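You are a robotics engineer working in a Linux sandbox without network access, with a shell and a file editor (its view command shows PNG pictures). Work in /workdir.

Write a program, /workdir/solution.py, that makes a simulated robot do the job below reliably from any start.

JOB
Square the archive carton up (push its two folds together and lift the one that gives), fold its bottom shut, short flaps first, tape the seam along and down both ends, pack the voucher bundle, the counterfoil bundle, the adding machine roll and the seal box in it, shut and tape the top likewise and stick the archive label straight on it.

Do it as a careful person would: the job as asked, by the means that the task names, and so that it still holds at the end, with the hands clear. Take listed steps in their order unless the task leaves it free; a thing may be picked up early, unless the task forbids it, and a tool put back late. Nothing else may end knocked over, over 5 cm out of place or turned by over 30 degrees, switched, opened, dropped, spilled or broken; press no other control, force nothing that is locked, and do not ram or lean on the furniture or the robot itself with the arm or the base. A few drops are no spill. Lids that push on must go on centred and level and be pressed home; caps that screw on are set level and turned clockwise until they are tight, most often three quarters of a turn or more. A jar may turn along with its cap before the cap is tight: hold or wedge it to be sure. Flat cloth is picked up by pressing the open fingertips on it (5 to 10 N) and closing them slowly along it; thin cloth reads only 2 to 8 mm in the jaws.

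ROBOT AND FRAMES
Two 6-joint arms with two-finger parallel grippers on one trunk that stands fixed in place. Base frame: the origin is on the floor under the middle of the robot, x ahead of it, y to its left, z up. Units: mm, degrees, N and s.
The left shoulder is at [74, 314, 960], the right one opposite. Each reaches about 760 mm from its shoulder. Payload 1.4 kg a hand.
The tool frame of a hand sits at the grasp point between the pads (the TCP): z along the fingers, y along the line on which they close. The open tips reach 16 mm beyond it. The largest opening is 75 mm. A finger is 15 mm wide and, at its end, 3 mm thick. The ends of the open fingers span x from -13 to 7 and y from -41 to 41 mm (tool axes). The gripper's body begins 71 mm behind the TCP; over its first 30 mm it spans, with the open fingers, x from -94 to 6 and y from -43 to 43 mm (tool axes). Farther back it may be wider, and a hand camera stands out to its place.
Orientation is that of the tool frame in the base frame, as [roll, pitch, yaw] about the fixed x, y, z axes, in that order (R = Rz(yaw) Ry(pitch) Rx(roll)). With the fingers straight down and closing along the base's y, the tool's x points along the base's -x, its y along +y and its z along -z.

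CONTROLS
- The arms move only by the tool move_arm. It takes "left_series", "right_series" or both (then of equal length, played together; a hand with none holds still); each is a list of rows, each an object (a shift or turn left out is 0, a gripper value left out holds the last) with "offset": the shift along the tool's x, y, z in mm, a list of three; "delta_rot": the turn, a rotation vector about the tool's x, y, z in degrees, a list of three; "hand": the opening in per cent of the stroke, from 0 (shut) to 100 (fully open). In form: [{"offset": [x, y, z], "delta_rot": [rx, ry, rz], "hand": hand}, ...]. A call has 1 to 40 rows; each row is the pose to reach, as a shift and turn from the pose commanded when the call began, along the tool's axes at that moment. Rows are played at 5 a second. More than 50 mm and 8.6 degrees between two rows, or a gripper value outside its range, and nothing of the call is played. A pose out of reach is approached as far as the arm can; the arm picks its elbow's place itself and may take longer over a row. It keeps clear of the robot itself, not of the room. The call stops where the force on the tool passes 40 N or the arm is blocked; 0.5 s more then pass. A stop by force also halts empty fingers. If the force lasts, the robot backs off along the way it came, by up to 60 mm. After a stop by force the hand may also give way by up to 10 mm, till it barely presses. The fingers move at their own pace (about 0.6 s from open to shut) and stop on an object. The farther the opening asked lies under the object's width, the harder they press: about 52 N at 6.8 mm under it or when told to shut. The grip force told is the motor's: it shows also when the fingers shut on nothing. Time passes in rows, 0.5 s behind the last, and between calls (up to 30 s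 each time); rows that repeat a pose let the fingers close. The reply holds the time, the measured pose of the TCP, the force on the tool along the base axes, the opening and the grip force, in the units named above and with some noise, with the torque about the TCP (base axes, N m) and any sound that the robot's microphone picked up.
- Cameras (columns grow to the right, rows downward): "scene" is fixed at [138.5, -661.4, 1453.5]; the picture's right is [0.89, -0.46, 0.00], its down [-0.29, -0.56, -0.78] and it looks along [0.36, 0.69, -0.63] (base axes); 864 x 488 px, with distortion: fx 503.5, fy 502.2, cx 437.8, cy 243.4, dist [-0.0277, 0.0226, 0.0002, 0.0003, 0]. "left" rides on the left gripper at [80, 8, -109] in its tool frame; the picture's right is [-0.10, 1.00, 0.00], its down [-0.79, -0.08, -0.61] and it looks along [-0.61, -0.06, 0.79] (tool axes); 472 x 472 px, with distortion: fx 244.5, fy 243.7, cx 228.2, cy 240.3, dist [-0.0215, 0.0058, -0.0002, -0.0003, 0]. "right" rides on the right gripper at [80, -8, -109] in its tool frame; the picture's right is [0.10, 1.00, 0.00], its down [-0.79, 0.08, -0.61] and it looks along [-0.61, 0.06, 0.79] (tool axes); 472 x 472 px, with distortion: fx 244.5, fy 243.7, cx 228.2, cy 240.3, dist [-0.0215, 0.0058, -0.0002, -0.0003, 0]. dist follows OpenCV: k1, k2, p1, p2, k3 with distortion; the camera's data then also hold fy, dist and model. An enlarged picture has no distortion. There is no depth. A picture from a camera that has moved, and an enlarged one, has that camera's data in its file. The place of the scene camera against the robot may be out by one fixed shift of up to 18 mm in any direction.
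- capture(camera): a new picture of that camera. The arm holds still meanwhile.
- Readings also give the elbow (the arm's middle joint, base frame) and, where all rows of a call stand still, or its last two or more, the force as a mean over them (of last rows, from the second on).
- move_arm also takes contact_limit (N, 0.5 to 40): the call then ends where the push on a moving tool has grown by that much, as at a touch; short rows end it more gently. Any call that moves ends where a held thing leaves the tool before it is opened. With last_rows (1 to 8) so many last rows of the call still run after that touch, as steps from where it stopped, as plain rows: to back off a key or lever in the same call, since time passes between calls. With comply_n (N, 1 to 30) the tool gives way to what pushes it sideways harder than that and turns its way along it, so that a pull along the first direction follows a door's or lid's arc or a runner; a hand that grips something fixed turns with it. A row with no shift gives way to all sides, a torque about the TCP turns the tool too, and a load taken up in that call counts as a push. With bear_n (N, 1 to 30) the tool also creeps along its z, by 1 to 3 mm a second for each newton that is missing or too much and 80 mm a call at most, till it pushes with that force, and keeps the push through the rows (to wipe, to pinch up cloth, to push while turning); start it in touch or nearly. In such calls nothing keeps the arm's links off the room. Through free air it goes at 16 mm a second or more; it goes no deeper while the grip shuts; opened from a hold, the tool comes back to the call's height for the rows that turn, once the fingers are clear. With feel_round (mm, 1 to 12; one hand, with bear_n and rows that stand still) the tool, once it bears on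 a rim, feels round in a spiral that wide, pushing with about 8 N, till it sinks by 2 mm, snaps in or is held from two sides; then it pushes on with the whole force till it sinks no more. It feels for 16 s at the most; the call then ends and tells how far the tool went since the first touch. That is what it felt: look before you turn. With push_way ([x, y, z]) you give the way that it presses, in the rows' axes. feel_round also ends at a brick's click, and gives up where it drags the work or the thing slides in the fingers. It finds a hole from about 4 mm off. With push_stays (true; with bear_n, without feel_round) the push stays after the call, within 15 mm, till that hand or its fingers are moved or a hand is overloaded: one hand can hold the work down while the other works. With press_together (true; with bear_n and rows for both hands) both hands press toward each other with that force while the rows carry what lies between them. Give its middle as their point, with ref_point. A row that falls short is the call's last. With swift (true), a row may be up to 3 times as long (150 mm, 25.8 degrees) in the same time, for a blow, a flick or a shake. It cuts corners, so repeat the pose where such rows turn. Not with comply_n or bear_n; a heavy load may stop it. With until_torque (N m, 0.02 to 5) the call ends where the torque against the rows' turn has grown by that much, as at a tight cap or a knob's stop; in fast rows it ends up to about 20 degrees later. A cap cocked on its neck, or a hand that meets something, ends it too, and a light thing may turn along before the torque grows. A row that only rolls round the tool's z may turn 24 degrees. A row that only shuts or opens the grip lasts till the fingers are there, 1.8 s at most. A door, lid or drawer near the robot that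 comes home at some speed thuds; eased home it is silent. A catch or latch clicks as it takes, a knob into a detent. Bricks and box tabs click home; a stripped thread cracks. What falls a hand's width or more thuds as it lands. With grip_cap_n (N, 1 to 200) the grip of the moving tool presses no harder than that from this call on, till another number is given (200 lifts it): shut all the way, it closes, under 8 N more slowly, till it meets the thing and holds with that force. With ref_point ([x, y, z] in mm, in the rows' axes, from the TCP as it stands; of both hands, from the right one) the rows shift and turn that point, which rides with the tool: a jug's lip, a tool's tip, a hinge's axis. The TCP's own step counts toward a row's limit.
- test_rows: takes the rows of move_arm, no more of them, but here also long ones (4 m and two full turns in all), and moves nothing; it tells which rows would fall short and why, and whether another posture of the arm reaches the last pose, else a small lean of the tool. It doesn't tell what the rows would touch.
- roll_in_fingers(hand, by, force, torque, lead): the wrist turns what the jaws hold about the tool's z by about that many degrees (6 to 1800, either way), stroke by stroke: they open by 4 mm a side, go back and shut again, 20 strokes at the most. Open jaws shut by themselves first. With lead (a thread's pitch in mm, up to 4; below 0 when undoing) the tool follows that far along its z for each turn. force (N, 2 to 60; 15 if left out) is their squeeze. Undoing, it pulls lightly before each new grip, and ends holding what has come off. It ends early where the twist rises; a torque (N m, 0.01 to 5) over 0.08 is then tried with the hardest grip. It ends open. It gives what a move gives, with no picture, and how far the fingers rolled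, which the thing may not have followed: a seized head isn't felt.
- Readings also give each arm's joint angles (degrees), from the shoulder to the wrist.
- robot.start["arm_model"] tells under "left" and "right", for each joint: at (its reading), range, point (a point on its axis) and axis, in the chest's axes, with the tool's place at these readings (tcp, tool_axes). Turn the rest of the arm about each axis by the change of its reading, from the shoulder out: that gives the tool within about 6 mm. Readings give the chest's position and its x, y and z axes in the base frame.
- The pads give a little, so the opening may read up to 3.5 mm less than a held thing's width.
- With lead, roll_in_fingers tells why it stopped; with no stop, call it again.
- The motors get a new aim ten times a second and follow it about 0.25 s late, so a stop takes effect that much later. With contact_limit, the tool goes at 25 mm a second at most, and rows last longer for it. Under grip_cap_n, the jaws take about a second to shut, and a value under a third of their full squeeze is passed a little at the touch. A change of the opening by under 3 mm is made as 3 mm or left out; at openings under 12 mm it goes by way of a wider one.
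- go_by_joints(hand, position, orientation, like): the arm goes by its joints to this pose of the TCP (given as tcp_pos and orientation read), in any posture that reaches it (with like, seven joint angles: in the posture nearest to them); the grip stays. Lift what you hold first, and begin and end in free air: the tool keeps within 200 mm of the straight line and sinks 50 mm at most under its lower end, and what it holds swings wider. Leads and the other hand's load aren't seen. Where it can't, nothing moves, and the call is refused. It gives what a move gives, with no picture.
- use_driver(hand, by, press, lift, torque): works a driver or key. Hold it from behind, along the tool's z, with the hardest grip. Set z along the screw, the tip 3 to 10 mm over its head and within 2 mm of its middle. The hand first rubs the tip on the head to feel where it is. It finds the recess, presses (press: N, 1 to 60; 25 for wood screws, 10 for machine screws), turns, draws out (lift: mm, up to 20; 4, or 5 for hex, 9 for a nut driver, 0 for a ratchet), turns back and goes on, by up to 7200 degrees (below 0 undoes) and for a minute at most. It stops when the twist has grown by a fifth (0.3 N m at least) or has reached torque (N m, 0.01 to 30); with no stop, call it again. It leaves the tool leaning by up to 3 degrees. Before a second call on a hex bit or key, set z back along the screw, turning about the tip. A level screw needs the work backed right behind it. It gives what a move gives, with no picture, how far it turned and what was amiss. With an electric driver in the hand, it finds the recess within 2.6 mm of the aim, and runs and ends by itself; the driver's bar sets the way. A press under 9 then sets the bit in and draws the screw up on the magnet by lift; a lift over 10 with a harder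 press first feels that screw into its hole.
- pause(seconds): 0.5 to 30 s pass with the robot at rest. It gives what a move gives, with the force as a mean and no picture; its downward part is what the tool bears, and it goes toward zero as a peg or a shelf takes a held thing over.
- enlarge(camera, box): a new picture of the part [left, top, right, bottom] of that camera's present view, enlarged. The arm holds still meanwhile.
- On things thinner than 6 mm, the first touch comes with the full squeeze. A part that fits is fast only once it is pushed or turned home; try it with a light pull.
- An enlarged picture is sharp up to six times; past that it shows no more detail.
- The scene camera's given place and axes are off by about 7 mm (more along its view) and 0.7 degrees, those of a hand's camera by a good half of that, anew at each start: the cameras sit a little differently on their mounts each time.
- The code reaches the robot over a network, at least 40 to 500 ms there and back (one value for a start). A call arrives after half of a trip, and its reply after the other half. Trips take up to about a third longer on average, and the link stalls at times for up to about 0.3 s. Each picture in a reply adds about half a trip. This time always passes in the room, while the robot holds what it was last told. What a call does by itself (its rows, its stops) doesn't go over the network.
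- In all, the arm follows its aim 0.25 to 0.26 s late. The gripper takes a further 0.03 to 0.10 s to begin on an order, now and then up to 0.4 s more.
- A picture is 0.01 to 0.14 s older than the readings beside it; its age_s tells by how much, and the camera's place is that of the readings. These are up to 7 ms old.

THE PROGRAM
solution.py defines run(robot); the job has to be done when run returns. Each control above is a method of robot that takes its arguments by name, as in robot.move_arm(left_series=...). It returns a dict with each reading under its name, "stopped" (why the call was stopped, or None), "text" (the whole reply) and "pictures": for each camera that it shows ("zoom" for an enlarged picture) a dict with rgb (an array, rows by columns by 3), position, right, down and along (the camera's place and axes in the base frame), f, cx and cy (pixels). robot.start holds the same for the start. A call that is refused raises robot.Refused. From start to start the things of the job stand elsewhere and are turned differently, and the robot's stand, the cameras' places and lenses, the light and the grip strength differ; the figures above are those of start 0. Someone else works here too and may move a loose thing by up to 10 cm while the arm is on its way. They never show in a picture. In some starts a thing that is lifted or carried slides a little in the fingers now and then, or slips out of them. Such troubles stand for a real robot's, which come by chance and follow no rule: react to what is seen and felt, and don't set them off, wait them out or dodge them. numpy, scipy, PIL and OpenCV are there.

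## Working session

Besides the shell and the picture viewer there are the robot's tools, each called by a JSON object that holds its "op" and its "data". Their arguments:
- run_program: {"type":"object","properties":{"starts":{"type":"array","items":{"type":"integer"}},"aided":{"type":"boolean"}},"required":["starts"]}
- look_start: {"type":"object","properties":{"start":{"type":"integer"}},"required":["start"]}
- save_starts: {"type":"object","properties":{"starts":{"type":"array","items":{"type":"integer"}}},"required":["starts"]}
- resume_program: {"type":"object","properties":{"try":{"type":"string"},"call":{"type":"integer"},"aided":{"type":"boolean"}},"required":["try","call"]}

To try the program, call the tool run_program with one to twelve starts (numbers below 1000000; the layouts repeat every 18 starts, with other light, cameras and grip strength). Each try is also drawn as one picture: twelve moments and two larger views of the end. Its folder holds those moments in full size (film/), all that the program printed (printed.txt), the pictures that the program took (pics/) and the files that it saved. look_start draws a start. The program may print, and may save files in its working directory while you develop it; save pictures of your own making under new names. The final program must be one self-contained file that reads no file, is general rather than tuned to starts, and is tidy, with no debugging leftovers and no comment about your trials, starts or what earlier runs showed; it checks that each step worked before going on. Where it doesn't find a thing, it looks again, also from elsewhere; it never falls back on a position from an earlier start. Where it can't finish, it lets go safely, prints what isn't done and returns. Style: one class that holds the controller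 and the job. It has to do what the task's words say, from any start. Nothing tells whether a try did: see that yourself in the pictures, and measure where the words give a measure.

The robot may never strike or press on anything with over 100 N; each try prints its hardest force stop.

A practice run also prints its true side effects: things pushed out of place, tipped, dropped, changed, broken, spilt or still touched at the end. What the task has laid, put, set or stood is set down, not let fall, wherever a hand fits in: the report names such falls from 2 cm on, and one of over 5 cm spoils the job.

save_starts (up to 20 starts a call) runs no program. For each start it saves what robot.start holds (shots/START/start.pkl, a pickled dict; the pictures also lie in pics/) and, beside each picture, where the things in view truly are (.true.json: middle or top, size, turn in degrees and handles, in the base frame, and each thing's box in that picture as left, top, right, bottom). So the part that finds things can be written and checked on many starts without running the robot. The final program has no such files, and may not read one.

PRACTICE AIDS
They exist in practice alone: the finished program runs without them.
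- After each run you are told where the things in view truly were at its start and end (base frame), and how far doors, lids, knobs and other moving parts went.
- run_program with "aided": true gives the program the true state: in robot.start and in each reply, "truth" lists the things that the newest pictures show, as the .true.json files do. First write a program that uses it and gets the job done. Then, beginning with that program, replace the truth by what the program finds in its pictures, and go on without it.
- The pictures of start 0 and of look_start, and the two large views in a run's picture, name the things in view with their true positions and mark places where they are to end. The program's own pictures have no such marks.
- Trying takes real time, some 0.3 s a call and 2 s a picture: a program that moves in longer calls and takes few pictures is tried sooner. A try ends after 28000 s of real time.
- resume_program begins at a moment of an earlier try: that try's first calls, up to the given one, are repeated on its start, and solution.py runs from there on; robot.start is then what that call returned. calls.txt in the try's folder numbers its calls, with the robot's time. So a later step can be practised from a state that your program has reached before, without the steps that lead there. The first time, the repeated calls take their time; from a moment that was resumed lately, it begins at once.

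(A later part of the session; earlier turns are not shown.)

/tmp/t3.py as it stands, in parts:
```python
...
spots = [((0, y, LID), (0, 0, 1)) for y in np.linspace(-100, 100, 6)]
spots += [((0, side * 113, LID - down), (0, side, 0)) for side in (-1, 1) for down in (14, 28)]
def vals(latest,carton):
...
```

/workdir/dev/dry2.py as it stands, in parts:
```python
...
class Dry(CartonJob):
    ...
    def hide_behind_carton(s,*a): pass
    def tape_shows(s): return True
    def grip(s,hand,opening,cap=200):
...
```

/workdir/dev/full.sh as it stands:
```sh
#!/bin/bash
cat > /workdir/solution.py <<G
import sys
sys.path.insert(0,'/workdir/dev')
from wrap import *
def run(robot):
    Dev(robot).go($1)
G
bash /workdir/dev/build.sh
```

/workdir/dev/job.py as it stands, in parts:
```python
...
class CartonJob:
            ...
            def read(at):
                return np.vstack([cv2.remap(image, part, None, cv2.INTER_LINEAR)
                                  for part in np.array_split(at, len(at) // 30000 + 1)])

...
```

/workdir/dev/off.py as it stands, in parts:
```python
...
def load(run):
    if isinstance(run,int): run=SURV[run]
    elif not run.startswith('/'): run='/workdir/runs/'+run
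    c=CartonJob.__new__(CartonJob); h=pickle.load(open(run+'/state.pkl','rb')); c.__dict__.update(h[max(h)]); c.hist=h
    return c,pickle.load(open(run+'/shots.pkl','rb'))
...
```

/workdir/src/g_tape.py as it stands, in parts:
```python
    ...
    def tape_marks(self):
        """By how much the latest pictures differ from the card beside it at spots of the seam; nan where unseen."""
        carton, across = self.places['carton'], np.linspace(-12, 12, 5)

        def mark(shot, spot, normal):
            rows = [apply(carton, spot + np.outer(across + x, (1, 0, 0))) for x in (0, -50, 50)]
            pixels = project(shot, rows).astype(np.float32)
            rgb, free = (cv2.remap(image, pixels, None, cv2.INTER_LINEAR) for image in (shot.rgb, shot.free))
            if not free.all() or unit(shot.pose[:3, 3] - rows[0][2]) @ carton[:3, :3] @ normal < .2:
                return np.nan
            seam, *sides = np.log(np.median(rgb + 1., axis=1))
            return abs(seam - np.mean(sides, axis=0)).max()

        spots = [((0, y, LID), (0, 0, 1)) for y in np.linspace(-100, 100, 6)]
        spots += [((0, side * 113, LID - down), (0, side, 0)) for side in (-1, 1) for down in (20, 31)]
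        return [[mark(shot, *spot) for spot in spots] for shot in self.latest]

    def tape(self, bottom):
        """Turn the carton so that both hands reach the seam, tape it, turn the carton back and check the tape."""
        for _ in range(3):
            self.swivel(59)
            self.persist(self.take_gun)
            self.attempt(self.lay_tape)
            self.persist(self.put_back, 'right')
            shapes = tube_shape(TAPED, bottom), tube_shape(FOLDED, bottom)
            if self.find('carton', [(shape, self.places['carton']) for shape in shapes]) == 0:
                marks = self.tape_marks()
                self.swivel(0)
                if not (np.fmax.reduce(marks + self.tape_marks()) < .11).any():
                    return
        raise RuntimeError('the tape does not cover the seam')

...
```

```bash
cd /workdir; sed -i 's/    def tape_shows(s): return True/    def tape_marks(s): return [[1]]\n    def grasp_on_gun(s): return GUN_GRASP/' dev/dry2.py; mkdir -p /tmp/dry; cd /tmp/dry; (timeout 550 python /workdir/dev/dry2.py 16 0 14 > a.txt 2>&1 &  timeout 550 python /workdir/dev/dry2.py 3 8 13 > b.txt 2>&1; wait); cat a.txt b.txt | cut -c1-900; cd /workdir; sed -i 's/for down in (14, 28)/for down in (20, 31)/' /tmp/t3.py; python /tmp/t3.py | sed 's/bare.*//' | awk '{print}' | sed 's/  */ /g'
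```

```text
16 t 690 cpu 28 flat [480. -13.] work [440. -30.] upend turn r 9 | take_gun r hits tape 5 | lay_tape r hits carton 52 | put_back r hits desk 14 | put_back r hits tape 26 | take_good l hits goods 3 | stow l hits desk 9 | stow l hits carton 86 | stow turn l 14
0 t 714 cpu 13 flat [475.  16.] work [440. -30.] push_folds r hits tape 1 | upend turn r 9 | take_gun r hits tape 5 | lay_tape r hits carton 52 | put_back r hits desk 14 | put_back r hits tape 26 | take_good l hits goods 3 | stow l hits desk 9 | stow l hits carton 86 | stow turn l 14
14 t 695 cpu 30 flat [479. -59.] work [440. -43.] push_folds r hits tape 2 | take_gun r hits tape 5 | lay_tape r hits carton 52 | put_back r hits desk 14 | put_back r hits tape 26 | take_good l hits goods 3 | stow l hits desk 8 | stow l hits carton 87 | stow turn l 16
3 t 711 cpu 29 flat [459.  68.] work [440. -30.] push_folds r hits tape 0 | upend turn r 9 | take_gun r hits tape 5 | lay_tape r hits carton 52 | put_back r hits desk 14 | put_back r hits tape 26 | take_good l hits goods 3 | stow l hits desk 9 | stow l hits carton 86 | stow turn l 14
8 t 697 cpu 33 flat [ 480. -104.] work [440. -57.] upend turn l 5 | take_gun r hits tape 5 | lay_tape r hits carton 52 | put_back r hits desk 14 | put_back r hits tape 26 | take_good l hits goods 3 | stow l hits desk 9 | stow l hits carton 87 | stow turn l 18
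13 t 691 cpu 12 flat [480. -84.] work [440. -40.] take_gun r hits tape 5 | lay_tape r hits carton 52 | put_back r hits desk 14 | put_back r hits tape 26 | take_good l hits goods 3 | stow l hits desk 8 | stow l hits carton 87 | stow turn l 15
75 192 T [ 99 89 82 76 70 73 -1 -1 101 109] [145 99 94 75 83 79 55 66 74 78] 
75 440 F [83 85 83 75 69 59 -1 -1 86 78] [92 97 99 76 85 83 3 2 87 85] 
75 523 T [ 80 85 86 79 71 64 -1 -1 106 93] [ 95 102 92 78 82 89 82 85 91 90] 
77 192 T [99 88 84 76 69 74 -1 -1 96 88] [90 94 74 79 84 85 51 67 73 71] 
77 423 T [97 86 83 80 70 71 -1 -1 96 89] [89 94 72 82 82 86 60 64 83 88] 
80 191 T [ 95 92 85 77 75 66 -1 -1 112 104] [80 84 76 80 85 83 55 74 61 60] 
80 407 T [ 96 83 86 76 66 66 -1 -1 105 88] [73 75 75 85 83 89 58 58 86 86] 
81 192 T [ 82 86 77 72 70 67 -1 -1 104 94] [90 89 80 67 83 80 48 67 81 84] 
82 191 T [83 82 79 72 54 71 -1 -1 96 97] [ 89 95 67 72 83 79 70 101 74 84] 
82 406 T [100 84 80 72 56 72 -1 -1 97 -1] [ 78 95 65 76 82 88 104 107 89 82] 
83 191 T [ 83 96 78 61 46 72 -1 -1 98 103] [ 65 112 66 64 79 77 80 85 44 53] 
83 420 T [ 92 91 71 62 42 73 -1 -1 92 100] [ 55 107 75 70 75 77 83 79 74 64] 
85 192 F [91 93 90 87 85 60 -1 -1 96 89] [78 79 88 90 88 88 9 40 70 68] 
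85 275 F [94 91 88 87 82 62 -1 -1 79 80] [84 81 84 87 91 91 12 43 68 67] 
85 358 F [91 89 91 90 84 58 -1 -1 80 68] [85 82 84 87 88 85 12 40 67 64] 
86 195 F [89 79 76 73 70 68 -1 -1 3 3] [12 31 63 73 77 68 74 77 4 1] 
86 277 F [ 94 78 78 74 68 68 -1 -1 102 96] [13 61 64 72 77 71 76 82 37 36] 
86 360 F [ 89 77 76 73 66 67 -1 -1 100 94] [12 62 64 71 78 70 77 78 38 37] 
88 179 T [94 87 83 78 69 64 -1 -1 94 88] [99 86 68 75 82 84 64 72 71 74] 
88 397 T [90 85 82 78 71 60 -1 -1 93 93] [69 88 78 80 84 85 59 53 91 89] 
89 191 T [ 81 79 69 68 59 67 -1 -1 110 109] [92 94 89 61 74 80 56 66 74 77] 
89 422 T [ 70 87 77 74 63 64 -1 -1 106 112] [86 93 91 65 73 84 76 74 82 79] 
```

```bash
cd /workdir; python - <<'E'
p='src/g_tape.py'; s=open(p).read()
def rep(a,b,cnt=1):
    global s
    assert s.count(a)==cnt,(a,s.count(a)); s=s.replace(a,b)
rep('''        spots = [((0, y, LID), (0, 0, 1)) for y in np.linspace(-100, 100, 6)]
        spots += [((0, side * 113, LID - down), (0, side, 0)) for side in (-1, 1) for down in (20, 31)]
        return [[mark(shot, *spot) for spot in spots] for shot in self.latest]
''','''        return [[mark(shot, (0, y + shift, LID), (0, 0, 1)) for y in np.linspace(-97, 97, 6)]
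                + [mark(shot, (0, side * 113, LID - 29 + shift), (0, side, 0)) for side in (-1, 1)]
                for shot in self.latest for shift in (-5, 5)]
''')
rep('< .11).any()','< .15).any()')
rep('''"""By how much the latest pictures differ from the card beside it at spots of the seam; nan where unseen."""''','''"""For each of the latest views, how much spots of the seam differ from the card beside them; nan if unseen."""''')
open(p,'w').write(s)
E
bash dev/full.sh; cat > /tmp/t4.py <<'E'
import sys,re; sys.path.insert(0,'/workdir/dev')
from off import *
for run in sorted(glob.glob('/workdir/runs/091_start*')):
    log=open(run+'/log.txt').read(); T=re.findall(r'\[(\d+) [^\n]*TAPE (\w+)',log)
    c,shots=load(run); finds=pickle.load(open(run+'/finds.pkl','rb'))
    for n,res in T:
        F=[f for f in finds if f[0]<=int(n)]; m=[]
        for f in ([f for f in F if len(f[2])==2][-1],F[-1]):
            c.latest=[s for s in shots if s.n in f[1]]; c.places['carton']=f[4][2]; m+=c.tape_marks()
        v=np.fmax.reduce(m)
        if v.min()<.6 or np.isnan(v).any(): print(run[-2:],n,res[0],(v*100).round())
E
python /tmp/t4.py
```

```text
75 440 F [93. 99. 98. 80. 86. 79.  1. 95.]
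85 192 F [ 93.  90.  90.  87.  88.  86.  45. 100.]
85 275 F [102.  94.  90.  88.  85.  88.  48.  89.]
85 358 F [104.  93.  90.  91.  85.  85.  46.  84.]
86 195 F [92. 79. 78. 73. 75. 70. 81.  4.]
88 397 T [89. 90. 85. 80. 88. 83. 58. 93.]
```

{"op": "run_program", "data": {"starts": [81,85,86,69,90,91,92,94,96,102], "aided": true}}

```text
start 81: the program ran to its end; ended at 763 s after 444 calls; force stops 0; side effects: none; picture: runs/093_start81/film.png
truly, at the start (base frame, mm): archive carton middle [482.0, 27.0, 752.0], turned -82.0 degrees; voucher bundle middle [595.0, 279.0, 776.0], turned 76.0 degrees; archive carton inside top [443.0, 21.0, 828.0], turned -82.0 degrees; counterfoil bundle middle [404.0, 328.0, 774.0], turned 76.0 degrees; adding machine roll middle [488.0, 261.0, 781.0], turned 76.0 degrees; seal box middle [510.0, 346.0, 777.0], turned 76.0 degrees; archive label middle [413.0, -350.0, 837.0], turned -90.0 degrees; archive carton front bottom flap middle [399.0, 14.0, 752.0], turned to 0.0 degrees (shut 90.0, open 0.0); archive carton left bottom flap middle [398.0, 50.0, 758.0], turned to 0.0 degrees (shut 90.0, open 0.0); archive carton back bottom flap middle [421.0, -134.0, 761.0], turned to 0.0 degrees (shut 90.0, open 0.0); archive carton left wall middle [477.0, 61.0, 758.0], turned to 2.0 degrees (shut 90.0, open 0.0); archive carton back wall middle [504.0, -122.0, 761.0], turned to 178.0 degrees (shut 90.0, open 0.0); archive carton left top flap middle [556.0, 73.0, 758.0], turned to 0.0 degrees (shut 90.0, open 0.0); archive carton front top flap middle [565.0, 39.0, 752.0], turned to 0.0 degrees (shut 90.0, open 0.0); archive carton back top flap middle [587.0, -109.0, 761.0], turned to 0.0 degrees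 (shut 90.0, open 0.0); label feeder middle [439.0, -350.0, 799.0], turned -90.0 degrees
truly, at the end (base frame, mm): archive carton middle [526.0, -28.0, 797.0], turned -91.0 degrees; archive label middle [485.0, -29.0, 845.0], turned -1.0 degrees; label feeder middle [439.0, -350.0, 799.0], turned -90.0 degrees; goods board middle [496.0, 304.0, 764.0], turned 76.0 degrees; tape board middle [495.0, -420.0, 764.0], turned -90.0 degrees; red tape gun middle [557.0, -431.0, 791.0], turned -92.0 degrees; archive carton right wall middle [448.0, -142.0, 797.0], turned to 87.4 degrees (shut 90.0, open 0.0); archive carton right top flap middle [447.0, -104.0, 839.0], turned to 89.9 degrees (shut 90.0, open 0.0); archive carton left wall middle [451.0, 82.0, 797.0], turned to 87.4 degrees (shut 90.0, open 0.0); archive carton back top flap middle [411.0, -33.0, 843.0], turned to 90.2 degrees (shut 90.0, open 0.0); archive carton left top flap middle [452.0, 43.0, 839.0], turned to 89.9 degrees (shut 90.0, open 0.0); archive carton back wall middle [373.0, -32.0, 797.0], turned to 92.6 degrees (shut 90.0, open 0.0); archive carton front top flap middle [488.0, -27.0, 843.0], turned to 90.3 degrees (shut 90.0, open 0.0); archive carton back bottom flap middle [411.0, -33.0, 752.0], turned to 90.0 degrees (shut 90.0, open 0.0)
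truly, parts that move: archive carton front bottom flap turns from 90 (shut) to 0 (open) degrees: 0 at the start, 0 to 90.3 on the way, 90 at the end; archive carton left bottom flap turns from 90 (shut) to 0 (open) degrees: 0 at the start, 0 to 161.1 on the way, 89.7 at the end; archive carton back bottom flap turns from 90 (shut) to 0 (open) degrees: 0 at the start, -7.5 to 90.3 on the way, 90 at the end; archive carton left wall turns from 90 (shut) to 0 (open) degrees: 2 at the start, 2 to 135 on the way, 87.4 at the end; archive carton back wall turns from 90 (shut) to 0 (open) degrees: 178 at the start, 45 to 178 on the way, 92.6 at the end; archive carton left top flap turns from 90 (shut) to 0 (open) degrees: 0 at the start, -1.4 to 102.8 on the way, 89.9 at the end; archive carton front top flap turns from 90 (shut) to 0 (open) degrees: 0 at the start, -7.2 to 90.3 on the way, 90.3 at the end; archive carton back top flap turns from 90 (shut) to 0 (open) degrees: 0 at the start, 0 to 90.3 on the way, 90.2 at the end

start 85: the program ran to its end; ended at 1086 s after 532 calls; force stops 0; side effects: none; picture: runs/093_start85/film.png
truly, at the start (base frame, mm): archive carton middle [393.0, -46.0, 752.0], turned -77.0 degrees; voucher bundle middle [373.0, 224.0, 776.0], turned -99.0 degrees; archive carton inside top [354.0, -55.0, 828.0], turned -77.0 degrees; counterfoil bundle middle [568.0, 192.0, 774.0], turned -99.0 degrees; adding machine roll middle [477.0, 251.0, 781.0], turned -99.0 degrees; seal box middle [463.0, 165.0, 777.0], turned -99.0 degrees; archive label middle [359.0, -476.0, 837.0], turned -92.0 degrees; archive carton front bottom flap middle [311.0, -65.0, 752.0], turned to 0.0 degrees (shut 90.0, open 0.0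); archive carton left bottom flap middle [307.0, -29.0, 758.0], turned to 0.0 degrees (shut 90.0, open 0.0); archive carton left wall middle [385.0, -12.0, 758.0], turned to 2.0 degrees (shut 90.0, open 0.0); archive carton back bottom flap middle [343.0, -211.0, 761.0], turned to 0.0 degrees (shut 90.0, open 0.0); archive carton back wall middle [425.0, -193.0, 761.0], turned to 178.0 degrees (shut 90.0, open 0.0); archive carton left top flap middle [463.0, 5.0, 758.0], turned to 0.0 degrees (shut 90.0, open 0.0); archive carton front top flap middle [475.0, -28.0, 752.0], turned to 0.0 degrees (shut 90.0, open 0.0); archive carton back top flap middle [507.0, -175.0, 761.0], turned to 0.0 degrees (shut 90.0, open 0.0); stationery drawer middle [414.0, -100.0, 637.0], slid to 0.0 (shut 0.0, open 270.0)
truly, at the end (base frame, mm): archive carton middle [520.0, -42.0, 797.0], turned -94.0 degrees; archive label middle [477.0, -40.0, 846.0], turned -3.0 degrees; label feeder middle [386.0, -476.0, 799.0], turned -92.0 degrees; tape board middle [439.0, -548.0, 764.0], turned -92.0 degrees; archive carton right wall middle [436.0, -152.0, 797.0], turned to 87.5 degrees (shut 90.0, open 0.0); goods board middle [473.0, 208.0, 764.0], turned -99.0 degrees; archive carton right top flap middle [437.0, -113.0, 839.0], turned to 89.9 degrees (shut 90.0, open 0.0); red tape gun middle [506.0, -548.0, 791.0], turned -91.0 degrees; archive carton left wall middle [450.0, 72.0, 797.0], turned to 87.5 degrees (shut 90.0, open 0.0); archive carton back top flap middle [405.0, -41.0, 843.0], turned to 90.2 degrees (shut 90.0, open 0.0); archive carton back wall middle [367.0, -38.0, 797.0], turned to 92.5 degrees (shut 90.0, open 0.0); archive carton left top flap middle [450.0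, 34.0, 839.0], turned to 89.9 degrees (shut 90.0, open 0.0); archive carton front top flap middle [482.0, -39.0, 843.0], turned to 90.3 degrees (shut 90.0, open 0.0); stationery drawer middle [414.0, -100.0, 637.0], slid to 0.0 (shut 0.0, open 270.0); carton leaflet middle [713.0, -155.0, 883.0], turned -93.0 degrees; index card middle [710.0, 220.0, 751.0], turned -87.0 degrees
truly, parts that move: archive carton front bottom flap turns from 90 (shut) to 0 (open) degrees: 0 at the start, -0.2 to 90.4 on the way, 90 at the end; archive carton left bottom flap turns from 90 (shut) to 0 (open) degrees: 0 at the start, 0 to 160.7 on the way, 89.7 at the end; archive carton left wall turns from 90 (shut) to 0 (open) degrees: 2 at the start, 2 to 135 on the way, 87.5 at the end; archive carton back bottom flap turns from 90 (shut) to 0 (open) degrees: 0 at the start, -6.6 to 90.3 on the way, 90 at the end; archive carton back wall turns from 90 (shut) to 0 (open) degrees: 178 at the start, 45 to 178 on the way, 92.5 at the end; archive carton left top flap turns from 90 (shut) to 0 (open) degrees: 0 at the start, -1.4 to 103.7 on the way, 89.9 at the end; archive carton front top flap turns from 90 (shut) to 0 (open) degrees: 0 at the start, -7.1 to 90.3 on the way, 90.3 at the end; archive carton back top flap turns from 90 (shut) to 0 (open) degrees: 0 at the start, -1.2 to 90.3 on the way, 90.2 at the end

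start 86: the program ran to its end; ended at 797 s after 445 calls; force stops 0; side effects: none; picture: runs/093_start86/film.png
truly, at the start (base frame, mm): archive carton middle [392.0, -55.0, 752.0], turned -87.0 degrees; voucher bundle middle [398.0, 183.0, 776.0], turned -90.0 degrees; archive carton inside top [352.0, -56.0, 828.0], turned -87.0 degrees; counterfoil bundle middle [596.0, 184.0, 774.0], turned -90.0 degrees; adding machine roll middle [497.0, 227.0, 781.0], turned -90.0 degrees; seal box middle [498.0, 139.0, 777.0], turned -90.0 degrees; archive label middle [346.0, -442.0, 837.0], turned -90.0 degrees; archive carton front bottom flap middle [308.0, -58.0, 752.0], turned to 0.0 degrees (shut 90.0, open 0.0); archive carton left bottom flap middle [310.0, -23.0, 758.0], turned to 0.0 degrees (shut 90.0, open 0.0); archive carton back bottom flap middle [315.0, -208.0, 761.0], turned to 0.0 degrees (shut 90.0, open 0.0); archive carton left wall middle [390.0, -20.0, 758.0], turned to 2.0 degrees (shut 90.0, open 0.0); archive carton back wall middle [398.0, -204.0, 761.0], turned to 178.0 degrees (shut 90.0, open 0.0); archive carton right bottom flap middle [320.0, -243.0, 754.0], turned to -0.0 degrees (shut 90.0, open 0.0); archive carton right wall middle [400.0, -240.0, 754.0], turned to 2.0 degrees (shut 90.0, open 0.0); archive carton front top flap middle [475.0, -51.0, 752.0], turned to 0.0 degrees (shut 90.0, open 0.0); archive carton left top flap middle [470.0, -16.0, 758.0], turned to 0.0 degrees (shut 90.0, open 0.0)
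truly, at the end (base frame, mm): archive carton middle [523.0, -44.0, 797.0], turned -91.0 degrees; archive label middle [482.0, -48.0, 845.0], turned 0.0 degrees; label feeder middle [372.0, -442.0, 799.0], turned -91.0 degrees; tape board middle [428.0, -512.0, 764.0], turned -90.0 degrees; red tape gun middle [487.0, -516.0, 791.0], turned -90.0 degrees; archive carton right wall middle [444.0, -158.0, 797.0], turned to 87.4 degrees (shut 90.0, open 0.0); archive carton right top flap middle [443.0, -120.0, 839.0], turned to 90.2 degrees (shut 90.0, open 0.0); goods board middle [500.0, 183.0, 764.0], turned -90.0 degrees; archive carton right bottom flap middle [443.0, -120.0, 755.0], turned to 89.7 degrees (shut 90.0, open 0.0); archive carton back top flap middle [407.0, -49.0, 843.0], turned to 90.2 degrees (shut 90.0, open 0.0); archive carton left wall middle [447.0, 65.0, 797.0], turned to 87.4 degrees (shut 90.0, open 0.0); archive carton back wall middle [369.0, -49.0, 797.0], turned to 92.6 degrees (shut 90.0, open 0.0); archive carton front top flap middle [484.0, -44.0, 843.0], turned to 90.1 degrees (shut 90.0, open 0.0); archive carton left top flap middle [448.0, 27.0, 839.0], turned to 89.9 degrees (shut 90.0, open 0.0); carton leaflet middle [706.0, -186.0, 883.0], turned -90.0 degrees; stationery drawer middle [414.0, -100.0, 637.0], slid to 0.0 (shut 0.0, open 270.0)
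truly, parts that move: archive carton front bottom flap turns from 90 (shut) to 0 (open) degrees: 0 at the start, -2.1 to 90.4 on the way, 90 at the end; archive carton left bottom flap turns from 90 (shut) to 0 (open) degrees: 0 at the start, 0 to 164.5 on the way, 89.7 at the end; archive carton back bottom flap turns from 90 (shut) to 0 (open) degrees: 0 at the start, -6.5 to 90.3 on the way, 90 at the end; archive carton left wall turns from 90 (shut) to 0 (open) degrees: 2 at the start, 2 to 135 on the way, 87.4 at the end; archive carton back wall turns from 90 (shut) to 0 (open) degrees: 178 at the start, 45 to 178 on the way, 92.6 at the end; archive carton right bottom flap turns from 90 (shut) to 0 (open) degrees: -0 at the start, -0 to 159.4 on the way, 89.7 at the end; archive carton right wall turns from 90 (shut) to 0 (open) degrees: 2 at the start, 2 to 135 on the way, 87.4 at the end; archive carton front top flap turns from 90 (shut) to 0 (open) degrees: 0 at the start, -7.5 to 90.3 on the way, 90.1 at the end

start 69: the program ran to its end; ended at 897 s after 472 calls; force stops 0; side effects: none; picture: runs/093_start69/film.png
truly, at the start (base frame, mm): archive carton middle [500.0, 95.0, 752.0], turned -71.0 degrees; voucher bundle middle [469.0, 326.0, 776.0], turned -93.0 degrees; archive carton inside top [462.0, 82.0, 828.0], turned -71.0 degrees; counterfoil bundle middle [666.0, 316.0, 774.0], turned -93.0 degrees; adding machine roll middle [570.0, 365.0, 781.0], turned -93.0 degrees; seal box middle [565.0, 277.0, 777.0], turned -93.0 degrees; archive label middle [443.0, -292.0, 837.0], turned -91.0 degrees; archive carton front bottom flap middle [421.0, 67.0, 752.0], turned to 0.0 degrees (shut 90.0, open 0.0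); archive carton left bottom flap middle [413.0, 102.0, 758.0], turned to 0.0 degrees (shut 90.0, open 0.0); archive carton back bottom flap middle [469.0, -74.0, 761.0], turned to 0.0 degrees (shut 90.0, open 0.0); archive carton left wall middle [488.0, 128.0, 758.0], turned to 2.0 degrees (shut 90.0, open 0.0); archive carton back wall middle [549.0, -47.0, 761.0], turned to 178.0 degrees (shut 90.0, open 0.0); label feeder middle [469.0, -292.0, 799.0], turned -91.0 degrees; archive carton left top flap middle [564.0, 154.0, 758.0], turned to 0.0 degrees (shut 90.0, open 0.0); archive carton front top flap middle [579.0, 122.0, 752.0], turned to 0.0 degrees (shut 90.0, open 0.0); archive carton back top flap middle [628.0, -20.0, 761.0], turned to 0.0 degrees (shut 90.0, open 0.0)
truly, at the end (base frame, mm): archive carton middle [545.0, -39.0, 797.0], turned -93.0 degrees; archive label middle [500.0, -37.0, 845.0], turned -3.0 degrees; label feeder middle [469.0, -292.0, 799.0], turned -91.0 degrees; tape board middle [524.0, -363.0, 764.0], turned -91.0 degrees; red tape gun middle [584.0, -369.0, 791.0], turned -92.0 degrees; archive carton right wall middle [462.0, -150.0, 797.0], turned to 87.4 degrees (shut 90.0, open 0.0); archive carton right top flap middle [463.0, -112.0, 839.0], turned to 90.0 degrees (shut 90.0, open 0.0); goods board middle [570.0, 321.0, 764.0], turned -93.0 degrees; archive carton back top flap middle [429.0, -40.0, 843.0], turned to 90.2 degrees (shut 90.0, open 0.0); archive carton left wall middle [473.0, 73.0, 797.0], turned to 87.4 degrees (shut 90.0, open 0.0); archive carton back wall middle [391.0, -38.0, 797.0], turned to 92.6 degrees (shut 90.0, open 0.0); archive carton left top flap middle [473.0, 35.0, 839.0], turned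 to 89.9 degrees (shut 90.0, open 0.0); archive carton front top flap middle [507.0, -37.0, 843.0], turned to 90.3 degrees (shut 90.0, open 0.0); archive carton back bottom flap middle [429.0, -40.0, 752.0], turned to 90.0 degrees (shut 90.0, open 0.0); archive carton left bottom flap middle [473.0, 35.0, 755.0], turned to 89.7 degrees (shut 90.0, open 0.0)
truly, parts that move: archive carton front bottom flap turns from 90 (shut) to 0 (open) degrees: 0 at the start, 0 to 90.3 on the way, 90 at the end; archive carton left bottom flap turns from 90 (shut) to 0 (open) degrees: 0 at the start, 0 to 161.8 on the way, 89.7 at the end; archive carton back bottom flap turns from 90 (shut) to 0 (open) degrees: 0 at the start, -7.8 to 90.3 on the way, 90 at the end; archive carton left wall turns from 90 (shut) to 0 (open) degrees: 2 at the start, 2 to 135 on the way, 87.4 at the end; archive carton back wall turns from 90 (shut) to 0 (open) degrees: 178 at the start, 45 to 178 on the way, 92.6 at the end; archive carton left top flap turns from 90 (shut) to 0 (open) degrees: 0 at the start, -1.5 to 107.2 on the way, 89.9 at the end; archive carton front top flap turns from 90 (shut) to 0 (open) degrees: 0 at the start, -5.9 to 90.3 on the way, 90.3 at the end; archive carton back top flap turns from 90 (shut) to 0 (open) degrees: 0 at the start, -0.5 to 90.3 on the way, 90.2 at the end

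start 90: the program ran to its end; ended at 936 s after 493 calls; force stops 0; side effects: none; picture: runs/093_start90/film.png
truly, at the start (base frame, mm): archive carton middle [497.0, 48.0, 752.0], turned -114.0 degrees; voucher bundle middle [446.0, 282.0, 776.0], turned -93.0 degrees; archive carton inside top [461.0, 65.0, 828.0], turned -114.0 degrees; counterfoil bundle middle [643.0, 273.0, 774.0], turned -93.0 degrees; adding machine roll middle [546.0, 322.0, 781.0], turned -93.0 degrees; seal box middle [542.0, 234.0, 777.0], turned -93.0 degrees; archive label middle [403.0, -369.0, 837.0], turned -90.0 degrees; archive carton back bottom flap middle [359.0, -53.0, 761.0], turned to 0.0 degrees (shut 90.0, open 0.0); archive carton back wall middle [435.0, -88.0, 761.0], turned to 178.0 degrees (shut 90.0, open 0.0); archive carton front bottom flap middle [421.0, 83.0, 752.0], turned to 0.0 degrees (shut 90.0, open 0.0); archive carton back top flap middle [512.0, -123.0, 761.0], turned to 0.0 degrees (shut 90.0, open 0.0); archive carton left bottom flap middle [439.0, 113.0, 758.0], turned to 0.0 degrees (shut 90.0, open 0.0); archive carton left wall middle [512.0, 80.0, 758.0], turned to 2.0 degrees (shut 90.0, open 0.0); label feeder middle [429.0, -369.0, 799.0], turned -90.0 degrees; archive carton front top flap middle [574.0, 14.0, 752.0], turned to 0.0 degrees (shut 90.0, open 0.0); archive carton left top flap middle [585.0, 47.0, 758.0], turned to 0.0 degrees (shut 90.0, open 0.0)
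truly, at the end (base frame, mm): archive carton middle [510.0, -32.0, 797.0], turned -92.0 degrees; archive label middle [466.0, -32.0, 845.0], turned -1.0 degrees; label feeder middle [429.0, -369.0, 799.0], turned -90.0 degrees; tape board middle [485.0, -439.0, 764.0], turned -90.0 degrees; red tape gun middle [551.0, -438.0, 791.0], turned -90.0 degrees; archive carton right wall middle [430.0, -145.0, 797.0], turned to 87.4 degrees (shut 90.0, open 0.0); goods board middle [547.0, 278.0, 764.0], turned -93.0 degrees; archive carton right top flap middle [429.0, -107.0, 839.0], turned to 90.0 degrees (shut 90.0, open 0.0); archive carton left wall middle [436.0, 79.0, 797.0], turned to 87.4 degrees (shut 90.0, open 0.0); archive carton back top flap middle [394.0, -35.0, 843.0], turned to 90.2 degrees (shut 90.0, open 0.0); archive carton left top flap middle [437.0, 41.0, 839.0], turned to 89.9 degrees (shut 90.0, open 0.0); archive carton back wall middle [356.0, -34.0, 797.0], turned to 92.6 degrees (shut 90.0, open 0.0); archive carton front top flap middle [472.0, -31.0, 843.0], turned to 90.3 degrees (shut 90.0, open 0.0); archive carton left bottom flap middle [437.0, 41.0, 755.0], turned to 89.7 degrees (shut 90.0, open 0.0)
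truly, parts that move: archive carton back bottom flap turns from 90 (shut) to 0 (open) degrees: 0 at the start, -7.6 to 90.3 on the way, 90 at the end; archive carton back wall turns from 90 (shut) to 0 (open) degrees: 178 at the start, 45.4 to 178 on the way, 92.6 at the end; archive carton front bottom flap turns from 90 (shut) to 0 (open) degrees: 0 at the start, 0 to 90.3 on the way, 90 at the end; archive carton back top flap turns from 90 (shut) to 0 (open) degrees: 0 at the start, 0 to 90.3 on the way, 90.2 at the end; archive carton left bottom flap turns from 90 (shut) to 0 (open) degrees: 0 at the start, 0 to 160.8 on the way, 89.7 at the end; archive carton left wall turns from 90 (shut) to 0 (open) degrees: 2 at the start, 2 to 134.6 on the way, 87.4 at the end; archive carton front top flap turns from 90 (shut) to 0 (open) degrees: 0 at the start, -7 to 90.3 on the way, 90.3 at the end; archive carton left top flap turns from 90 (shut) to 0 (open) degrees: 0 at the start, -1.4 to 103.9 on the way, 89.9 at the end
Trouble: stopped in row 2 (right hand): the arm was blocked (hand on something outside); the commanded pose is now the measured one

start 91: the program ran to its end; ended at 806 s after 447 calls; force stops 0; side effects: none; picture: runs/093_start91/film.png
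truly, at the start (base frame, mm): archive carton middle [472.0, -55.0, 752.0], turned -85.0 degrees; voucher bundle middle [394.0, 182.0, 776.0], turned -87.0 degrees; archive carton inside top [432.0, -59.0, 828.0], turned -85.0 degrees; counterfoil bundle middle [592.0, 191.0, 774.0], turned -87.0 degrees; adding machine roll middle [491.0, 230.0, 781.0], turned -87.0 degrees; seal box middle [495.0, 143.0, 777.0], turned -87.0 degrees; archive label middle [397.0, -451.0, 837.0], turned -86.0 degrees; archive carton back bottom flap middle [400.0, -212.0, 761.0], turned to 0.0 degrees (shut 90.0, open 0.0); archive carton front bottom flap middle [388.0, -62.0, 752.0], turned to 0.0 degrees (shut 90.0, open 0.0); archive carton left bottom flap middle [389.0, -27.0, 758.0], turned to 0.0 degrees (shut 90.0, open 0.0); archive carton back wall middle [484.0, -205.0, 761.0], turned to 178.0 degrees (shut 90.0, open 0.0); archive carton left wall middle [469.0, -20.0, 758.0], turned to 2.0 degrees (shut 90.0, open 0.0); archive carton back top flap middle [567.0, -198.0, 761.0], turned to 0.0 degrees (shut 90.0, open 0.0); archive carton front top flap middle [555.0, -49.0, 752.0], turned to 0.0 degrees (shut 90.0, open 0.0); archive carton left top flap middle [548.0, -14.0, 758.0], turned to 0.0 degrees (shut 90.0, open 0.0); stationery drawer middle [464.0, -100.0, 637.0], slid to 0.0 (shut 0.0, open 270.0)
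truly, at the end (base frame, mm): archive carton middle [528.0, -49.0, 797.0], turned -92.0 degrees; archive label middle [486.0, -47.0, 846.0], turned -2.0 degrees; label feeder middle [423.0, -450.0, 799.0], turned -86.0 degrees; archive carton right wall middle [446.0, -161.0, 797.0], turned to 87.4 degrees (shut 90.0, open 0.0); tape board middle [484.0, -516.0, 764.0], turned -86.0 degrees; archive carton right top flap middle [446.0, -123.0, 839.0], turned to 89.9 degrees (shut 90.0, open 0.0); goods board middle [496.0, 187.0, 764.0], turned -87.0 degrees; red tape gun middle [546.0, -523.0, 791.0], turned -85.0 degrees; archive carton back top flap middle [412.0, -51.0, 843.0], turned to 90.2 degrees (shut 90.0, open 0.0); archive carton back wall middle [374.0, -50.0, 797.0], turned to 92.6 degrees (shut 90.0, open 0.0); archive carton left wall middle [455.0, 62.0, 797.0], turned to 87.4 degrees (shut 90.0, open 0.0); archive carton front top flap middle [490.0, -48.0, 843.0], turned to 90.1 degrees (shut 90.0, open 0.0); archive carton left top flap middle [455.0, 24.0, 839.0], turned to 89.9 degrees (shut 90.0, open 0.0); stationery drawer middle [464.0, -100.0, 637.0], slid to 0.0 (shut 0.0, open 270.0)
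truly, parts that move: archive carton back bottom flap turns from 90 (shut) to 0 (open) degrees: 0 at the start, -6.9 to 90.3 on the way, 90 at the end; archive carton front bottom flap turns from 90 (shut) to 0 (open) degrees: 0 at the start, -0.1 to 90.3 on the way, 90 at the end; archive carton left bottom flap turns from 90 (shut) to 0 (open) degrees: 0 at the start, 0 to 161.1 on the way, 89.7 at the end; archive carton back wall turns from 90 (shut) to 0 (open) degrees: 178 at the start, 45 to 178 on the way, 92.6 at the end; archive carton left wall turns from 90 (shut) to 0 (open) degrees: 2 at the start, 2 to 135 on the way, 87.4 at the end; archive carton back top flap turns from 90 (shut) to 0 (open) degrees: 0 at the start, 0 to 90.3 on the way, 90.2 at the end; archive carton front top flap turns from 90 (shut) to 0 (open) degrees: 0 at the start, -6.5 to 90.3 on the way, 90.1 at the end; archive carton left top flap turns from 90 (shut) to 0 (open) degrees: 0 at the start, -1.4 to 104 on the way, 89.9 at the end

start 92: the program ran to its end; ended at 1058 s after 530 calls; force stops 0; side effects: none; picture: runs/093_start92/film.png
truly, at the start (base frame, mm): archive carton middle [495.0, 0.0, 752.0], turned -84.0 degrees; voucher bundle middle [424.0, 219.0, 776.0], turned -88.0 degrees; archive carton inside top [456.0, -4.0, 828.0], turned -84.0 degrees; counterfoil bundle middle [622.0, 226.0, 774.0], turned -88.0 degrees; adding machine roll middle [522.0, 267.0, 781.0], turned -88.0 degrees; seal box middle [525.0, 179.0, 777.0], turned -88.0 degrees; archive label middle [442.0, -396.0, 837.0], turned -90.0 degrees; archive carton front bottom flap middle [412.0, -9.0, 752.0], turned to 0.0 degrees (shut 90.0, open 0.0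); archive carton left bottom flap middle [412.0, 27.0, 758.0], turned to 0.0 degrees (shut 90.0, open 0.0); archive carton back bottom flap middle [427.0, -158.0, 761.0], turned to 0.0 degrees (shut 90.0, open 0.0); archive carton right bottom flap middle [434.0, -192.0, 754.0], turned to -0.0 degrees (shut 90.0, open 0.0); archive carton left wall middle [492.0, 35.0, 758.0], turned to 2.0 degrees (shut 90.0, open 0.0); archive carton back wall middle [510.0, -149.0, 761.0], turned to 178.0 degrees (shut 90.0, open 0.0); archive carton right wall middle [514.0, -184.0, 754.0], turned to 2.0 degrees (shut 90.0, open 0.0); archive carton left top flap middle [571.0, 43.0, 758.0], turned to 0.0 degrees (shut 90.0, open 0.0); archive carton front top flap middle [579.0, 8.0, 752.0], turned to 0.0 degrees (shut 90.0, open 0.0)
truly, at the end (base frame, mm): archive carton middle [508.0, 47.0, 797.0], turned -34.0 degrees; archive label middle [442.0, -396.0, 837.0], turned -90.0 degrees; archive carton left top flap middle [408.0, 24.0, 839.0], turned to 90.0 degrees (shut 90.0, open 0.0); archive carton back top flap middle [449.0, -52.0, 843.0], turned to 90.3 degrees (shut 90.0, open 0.0); archive carton left wall middle [375.0, 43.0, 797.0], turned to 87.4 degrees (shut 90.0, open 0.0); archive carton back wall middle [428.0, -84.0, 797.0], turned to 92.6 degrees (shut 90.0, open 0.0); archive carton front top flap middle [487.0, 15.0, 843.0], turned to 90.3 degrees (shut 90.0, open 0.0); archive carton right top flap middle [529.0, -61.0, 839.0], turned to 90.0 degrees (shut 90.0, open 0.0); label feeder middle [468.0, -396.0, 799.0], turned -90.0 degrees; goods board middle [526.0, 223.0, 764.0], turned -88.0 degrees; archive carton back bottom flap middle [449.0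, -52.0, 752.0], turned to 90.0 degrees (shut 90.0, open 0.0); archive carton right wall middle [561.0, -81.0, 797.0], turned to 87.4 degrees (shut 90.0, open 0.0); tape board middle [524.0, -466.0, 764.0], turned -90.0 degrees; stationery drawer middle [514.0, -50.0, 637.0], slid to 0.0 (shut 0.0, open 270.0)
truly, parts that move: archive carton front bottom flap turns from 90 (shut) to 0 (open) degrees: 0 at the start, 0 to 90.4 on the way, 90 at the end; archive carton left bottom flap turns from 90 (shut) to 0 (open) degrees: 0 at the start, 0 to 164.7 on the way, 89.7 at the end; archive carton back bottom flap turns from 90 (shut) to 0 (open) degrees: 0 at the start, -7 to 90.4 on the way, 90 at the end; archive carton right bottom flap turns from 90 (shut) to 0 (open) degrees: -0 at the start, -0 to 161.4 on the way, 89.7 at the end; archive carton left wall turns from 90 (shut) to 0 (open) degrees: 2 at the start, 2 to 135 on the way, 87.4 at the end; archive carton back wall turns from 90 (shut) to 0 (open) degrees: 178 at the start, 45 to 178 on the way, 92.6 at the end; archive carton right wall turns from 90 (shut) to 0 (open) degrees: 2 at the start, 2 to 135 on the way, 87.4 at the end; archive carton left top flap turns from 90 (shut) to 0 (open) degrees: 0 at the start, -1.6 to 108.2 on the way, 90 at the end
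FAIL in tape_top RuntimeError('the tape does not cover the seam')

start 94: the program did not end by itself; ended at 44 s after 30 calls; force stops 0; side effects: none; picture: runs/093_start94/film.png
truly, at the start (base frame, mm): archive carton middle [530.0, 140.0, 752.0], turned -90.0 degrees; voucher bundle middle [443.0, 370.0, 776.0], turned -90.0 degrees; archive carton inside top [490.0, 140.0, 828.0], turned -90.0 degrees; counterfoil bundle middle [641.0, 370.0, 774.0], turned -90.0 degrees; adding machine roll middle [542.0, 414.0, 781.0], turned -90.0 degrees; seal box middle [542.0, 326.0, 777.0], turned -90.0 degrees; archive label middle [463.0, -250.0, 837.0], turned -90.0 degrees; archive carton back bottom flap middle [446.0, -10.0, 761.0], turned to 0.0 degrees (shut 90.0, open 0.0); archive carton right bottom flap middle [450.0, -45.0, 754.0], turned to -0.0 degrees (shut 90.0, open 0.0); archive carton left bottom flap middle [450.0, 175.0, 758.0], turned to 0.0 degrees (shut 90.0, open 0.0); archive carton front bottom flap middle [446.0, 140.0, 752.0], turned to 0.0 degrees (shut 90.0, open 0.0); goods board middle [545.0, 370.0, 764.0], turned -90.0 degrees; archive carton back wall middle [530.0, -10.0, 761.0], turned to 178.0 degrees (shut 90.0, open 0.0); archive carton left wall middle [530.0, 175.0, 758.0], turned to 2.0 degrees (shut 90.0, open 0.0); label feeder middle [489.0, -250.0, 799.0], turned -90.0 degrees; archive carton back top flap middle [614.0, -10.0, 761.0], turned to 0.0 degrees (shut 90.0, open 0.0)
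truly, at the end (base frame, mm): archive carton middle [530.0, 140.0, 752.0], turned -90.0 degrees; voucher bundle middle [443.0, 370.0, 776.0], turned -90.0 degrees; archive carton inside top [490.0, 140.0, 828.0], turned -90.0 degrees; counterfoil bundle middle [641.0, 370.0, 774.0], turned -90.0 degrees; adding machine roll middle [542.0, 414.0, 781.0], turned -90.0 degrees; seal box middle [542.0, 326.0, 777.0], turned -90.0 degrees; archive label middle [463.0, -250.0, 837.0], turned -90.0 degrees; label feeder middle [489.0, -250.0, 799.0], turned -90.0 degrees; archive carton left bottom flap middle [450.0, 175.0, 758.0], turned to 0.0 degrees (shut 90.0, open 0.0); archive carton front bottom flap middle [446.0, 140.0, 752.0], turned to 0.0 degrees (shut 90.0, open 0.0); tape board middle [545.0, -320.0, 764.0], turned -90.0 degrees; archive carton left wall middle [530.0, 175.0, 758.0], turned to 2.0 degrees (shut 90.0, open 0.0); goods board middle [545.0, 370.0, 764.0], turned -90.0 degrees; red tape gun middle [609.0, -322.0, 791.0], turned -90.0 degrees; archive carton right bottom flap middle [450.0, -45.0, 754.0], turned to -0.0 degrees (shut 90.0, open 0.0); archive carton left top flap middle [610.0, 175.0, 758.0], turned to 0.0 degrees (shut 90.0, open 0.0)
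truly, parts that move: archive carton back bottom flap turns from 90 (shut) to 0 (open) degrees: 0 at the start, 0 to 0 on the way, 0 at the end; archive carton right bottom flap turns from 90 (shut) to 0 (open) degrees: -0 at the start, -0 to -0 on the way, -0 at the end; archive carton left bottom flap turns from 90 (shut) to 0 (open) degrees: 0 at the start, 0 to 0 on the way, 0 at the end; archive carton front bottom flap turns from 90 (shut) to 0 (open) degrees: 0 at the start, 0 to 0 on the way, 0 at the end; archive carton back wall turns from 90 (shut) to 0 (open) degrees: 178 at the start, 178 to 178 on the way, 178 at the end; archive carton left wall turns from 90 (shut) to 0 (open) degrees: 2 at the start, 2 to 2 on the way, 2 at the end; archive carton back top flap turns from 90 (shut) to 0 (open) degrees: 0 at the start, 0 to 0 on the way, 0 at the end; archive carton left top flap turns from 90 (shut) to 0 (open) degrees: 0 at the start, 0 to 0 on the way, 0 at the end

start 96: the program ran to its end; ended at 949 s after 467 calls; force stops 0; side effects: none; picture: runs/093_start96/film.png
truly, at the start (base frame, mm): archive carton middle [480.0, 90.0, 752.0], turned -90.0 degrees; voucher bundle middle [393.0, 320.0, 776.0], turned -90.0 degrees; archive carton inside top [440.0, 90.0, 828.0], turned -90.0 degrees; counterfoil bundle middle [591.0, 320.0, 774.0], turned -90.0 degrees; adding machine roll middle [492.0, 364.0, 781.0], turned -90.0 degrees; seal box middle [492.0, 276.0, 777.0], turned -90.0 degrees; archive label middle [413.0, -300.0, 837.0], turned -90.0 degrees; archive carton back bottom flap middle [396.0, -60.0, 761.0], turned to 0.0 degrees (shut 90.0, open 0.0); archive carton front bottom flap middle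 [396.0, 90.0, 752.0], turned to 0.0 degrees (shut 90.0, open 0.0); archive carton left bottom flap middle [400.0, 125.0, 758.0], turned to 0.0 degrees (shut 90.0, open 0.0); archive carton back wall middle [480.0, -60.0, 761.0], turned to 178.0 degrees (shut 90.0, open 0.0); archive carton left wall middle [480.0, 125.0, 758.0], turned to 2.0 degrees (shut 90.0, open 0.0); archive carton back top flap middle [564.0, -60.0, 761.0], turned to 0.0 degrees (shut 90.0, open 0.0); label feeder middle [439.0, -300.0, 799.0], turned -90.0 degrees; archive carton front top flap middle [564.0, 90.0, 752.0], turned to 0.0 degrees (shut 90.0, open 0.0); archive carton left top flap middle [560.0, 125.0, 758.0], turned to 0.0 degrees (shut 90.0, open 0.0)
truly, at the end (base frame, mm): archive carton middle [518.0, -31.0, 797.0], turned -91.0 degrees; archive label middle [474.0, -30.0, 846.0], turned -1.0 degrees; label feeder middle [439.0, -300.0, 799.0], turned -90.0 degrees; tape board middle [495.0, -370.0, 764.0], turned -90.0 degrees; goods board middle [495.0, 320.0, 764.0], turned -90.0 degrees; red tape gun middle [556.0, -381.0, 791.0], turned -90.0 degrees; archive carton right wall middle [439.0, -144.0, 797.0], turned to 87.5 degrees (shut 90.0, open 0.0); archive carton right top flap middle [438.0, -106.0, 839.0], turned to 90.2 degrees (shut 90.0, open 0.0); archive carton left wall middle [444.0, 79.0, 797.0], turned to 87.5 degrees (shut 90.0, open 0.0); archive carton back top flap middle [403.0, -35.0, 843.0], turned to 90.2 degrees (shut 90.0, open 0.0); archive carton left top flap middle [445.0, 41.0, 839.0], turned to 89.9 degrees (shut 90.0, open 0.0); archive carton back wall middle [365.0, -34.0, 797.0], turned to 92.5 degrees (shut 90.0, open 0.0);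 archive carton front top flap middle [480.0, -30.0, 843.0], turned to 90.3 degrees (shut 90.0, open 0.0)
truly, parts that move: archive carton back bottom flap turns from 90 (shut) to 0 (open) degrees: 0 at the start, -7.6 to 90.4 on the way, 90 at the end; archive carton front bottom flap turns from 90 (shut) to 0 (open) degrees: 0 at the start, 0 to 90.4 on the way, 90 at the end; archive carton left bottom flap turns from 90 (shut) to 0 (open) degrees: 0 at the start, 0 to 164.2 on the way, 89.7 at the end; archive carton back wall turns from 90 (shut) to 0 (open) degrees: 178 at the start, 45 to 178 on the way, 92.5 at the end; archive carton left wall turns from 90 (shut) to 0 (open) degrees: 2 at the start, 2 to 135 on the way, 87.5 at the end; archive carton back top flap turns from 90 (shut) to 0 (open) degrees: 0 at the start, 0 to 90.3 on the way, 90.2 at the end; archive carton front top flap turns from 90 (shut) to 0 (open) degrees: 0 at the start, -7 to 90.3 on the way, 90.3 at the end; archive carton left top flap turns from 90 (shut) to 0 (open) degrees: 0 at the start, -2.2 to 104.6 on the way, 89.9 at the end
Trouble: stopped in row 4 (left hand): the held thing left the tool; the commanded pose is now the measured one

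start 102: the program ran to its end; ended at 794 s after 434 calls; force stops 0; side effects: none; picture: runs/093_start102/film.png
truly, at the start (base frame, mm): archive carton middle [480.0, -10.0, 752.0], turned -90.0 degrees; voucher bundle middle [424.0, 220.0, 776.0], turned -89.0 degrees; archive carton inside top [440.0, -10.0, 828.0], turned -90.0 degrees; counterfoil bundle middle [622.0, 222.0, 774.0], turned -89.0 degrees; adding machine roll middle [523.0, 265.0, 781.0], turned -89.0 degrees; seal box middle [523.0, 177.0, 777.0], turned -89.0 degrees; archive label middle [413.0, -400.0, 837.0], turned -90.0 degrees; archive carton back bottom flap middle [396.0, -160.0, 761.0], turned to 0.0 degrees (shut 90.0, open 0.0); archive carton front bottom flap middle [396.0, -10.0, 752.0], turned to 0.0 degrees (shut 90.0, open 0.0); archive carton left bottom flap middle [400.0, 25.0, 758.0], turned to 0.0 degrees (shut 90.0, open 0.0); archive carton right bottom flap middle [400.0, -195.0, 754.0], turned to -0.0 degrees (shut 90.0, open 0.0); archive carton back wall middle [480.0, -160.0, 761.0], turned to 178.0 degrees (shut 90.0, open 0.0); archive carton left wall middle [480.0, 25.0, 758.0], turned to 2.0 degrees (shut 90.0, open 0.0); archive carton right wall middle [480.0, -195.0, 754.0], turned to 2.0 degrees (shut 90.0, open 0.0); archive carton back top flap middle [564.0, -160.0, 761.0], turned to 0.0 degrees (shut 90.0, open 0.0); archive carton left top flap middle [560.0, 25.0, 758.0], turned to 0.0 degrees (shut 90.0, open 0.0)
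truly, at the end (base frame, mm): archive carton middle [517.0, -31.0, 797.0], turned -91.0 degrees; archive label middle [473.0, -31.0, 845.0], turned -1.0 degrees; label feeder middle [439.0, -400.0, 799.0], turned -90.0 degrees; tape board middle [495.0, -470.0, 764.0], turned -90.0 degrees; archive carton right wall middle [437.0, -145.0, 797.0], turned to 87.4 degrees (shut 90.0, open 0.0); red tape gun middle [554.0, -473.0, 791.0], turned -89.0 degrees; archive carton right top flap middle [437.0, -106.0, 839.0], turned to 90.0 degrees (shut 90.0, open 0.0); goods board middle [526.0, 221.0, 764.0], turned -89.0 degrees; archive carton right bottom flap middle [437.0, -106.0, 755.0], turned to 89.7 degrees (shut 90.0, open 0.0); archive carton left wall middle [442.0, 79.0, 797.0], turned to 87.4 degrees (shut 90.0, open 0.0); archive carton back top flap middle [401.0, -35.0, 843.0], turned to 90.2 degrees (shut 90.0, open 0.0); archive carton left top flap middle [443.0, 41.0, 839.0], turned to 89.9 degrees (shut 90.0, open 0.0); archive carton back wall middle [363.0, -34.0, 797.0], turned to 92.6 degrees (shut 90.0, open 0.0); archive carton front top flap middle [479.0, -30.0, 843.0], turned to 90.3 degrees (shut 90.0, open 0.0)
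truly, parts that move: archive carton back bottom flap turns from 90 (shut) to 0 (open) degrees: 0 at the start, -6.8 to 90.4 on the way, 90 at the end; archive carton front bottom flap turns from 90 (shut) to 0 (open) degrees: 0 at the start, 0 to 90.4 on the way, 90 at the end; archive carton left bottom flap turns from 90 (shut) to 0 (open) degrees: 0 at the start, 0 to 162.9 on the way, 89.7 at the end; archive carton right bottom flap turns from 90 (shut) to 0 (open) degrees: -0 at the start, -0 to 163.3 on the way, 89.7 at the end; archive carton back wall turns from 90 (shut) to 0 (open) degrees: 178 at the start, 45.1 to 178 on the way, 92.6 at the end; archive carton left wall turns from 90 (shut) to 0 (open) degrees: 2 at the start, 2 to 134.9 on the way, 87.4 at the end; archive carton right wall turns from 90 (shut) to 0 (open) degrees: 2 at the start, 2 to 134.9 on the way, 87.4 at the end; archive carton back top flap turns from 90 (shut) to 0 (open) degrees: 0 at the start, 0 to 90.3 on the way, 90.2 at the end
```

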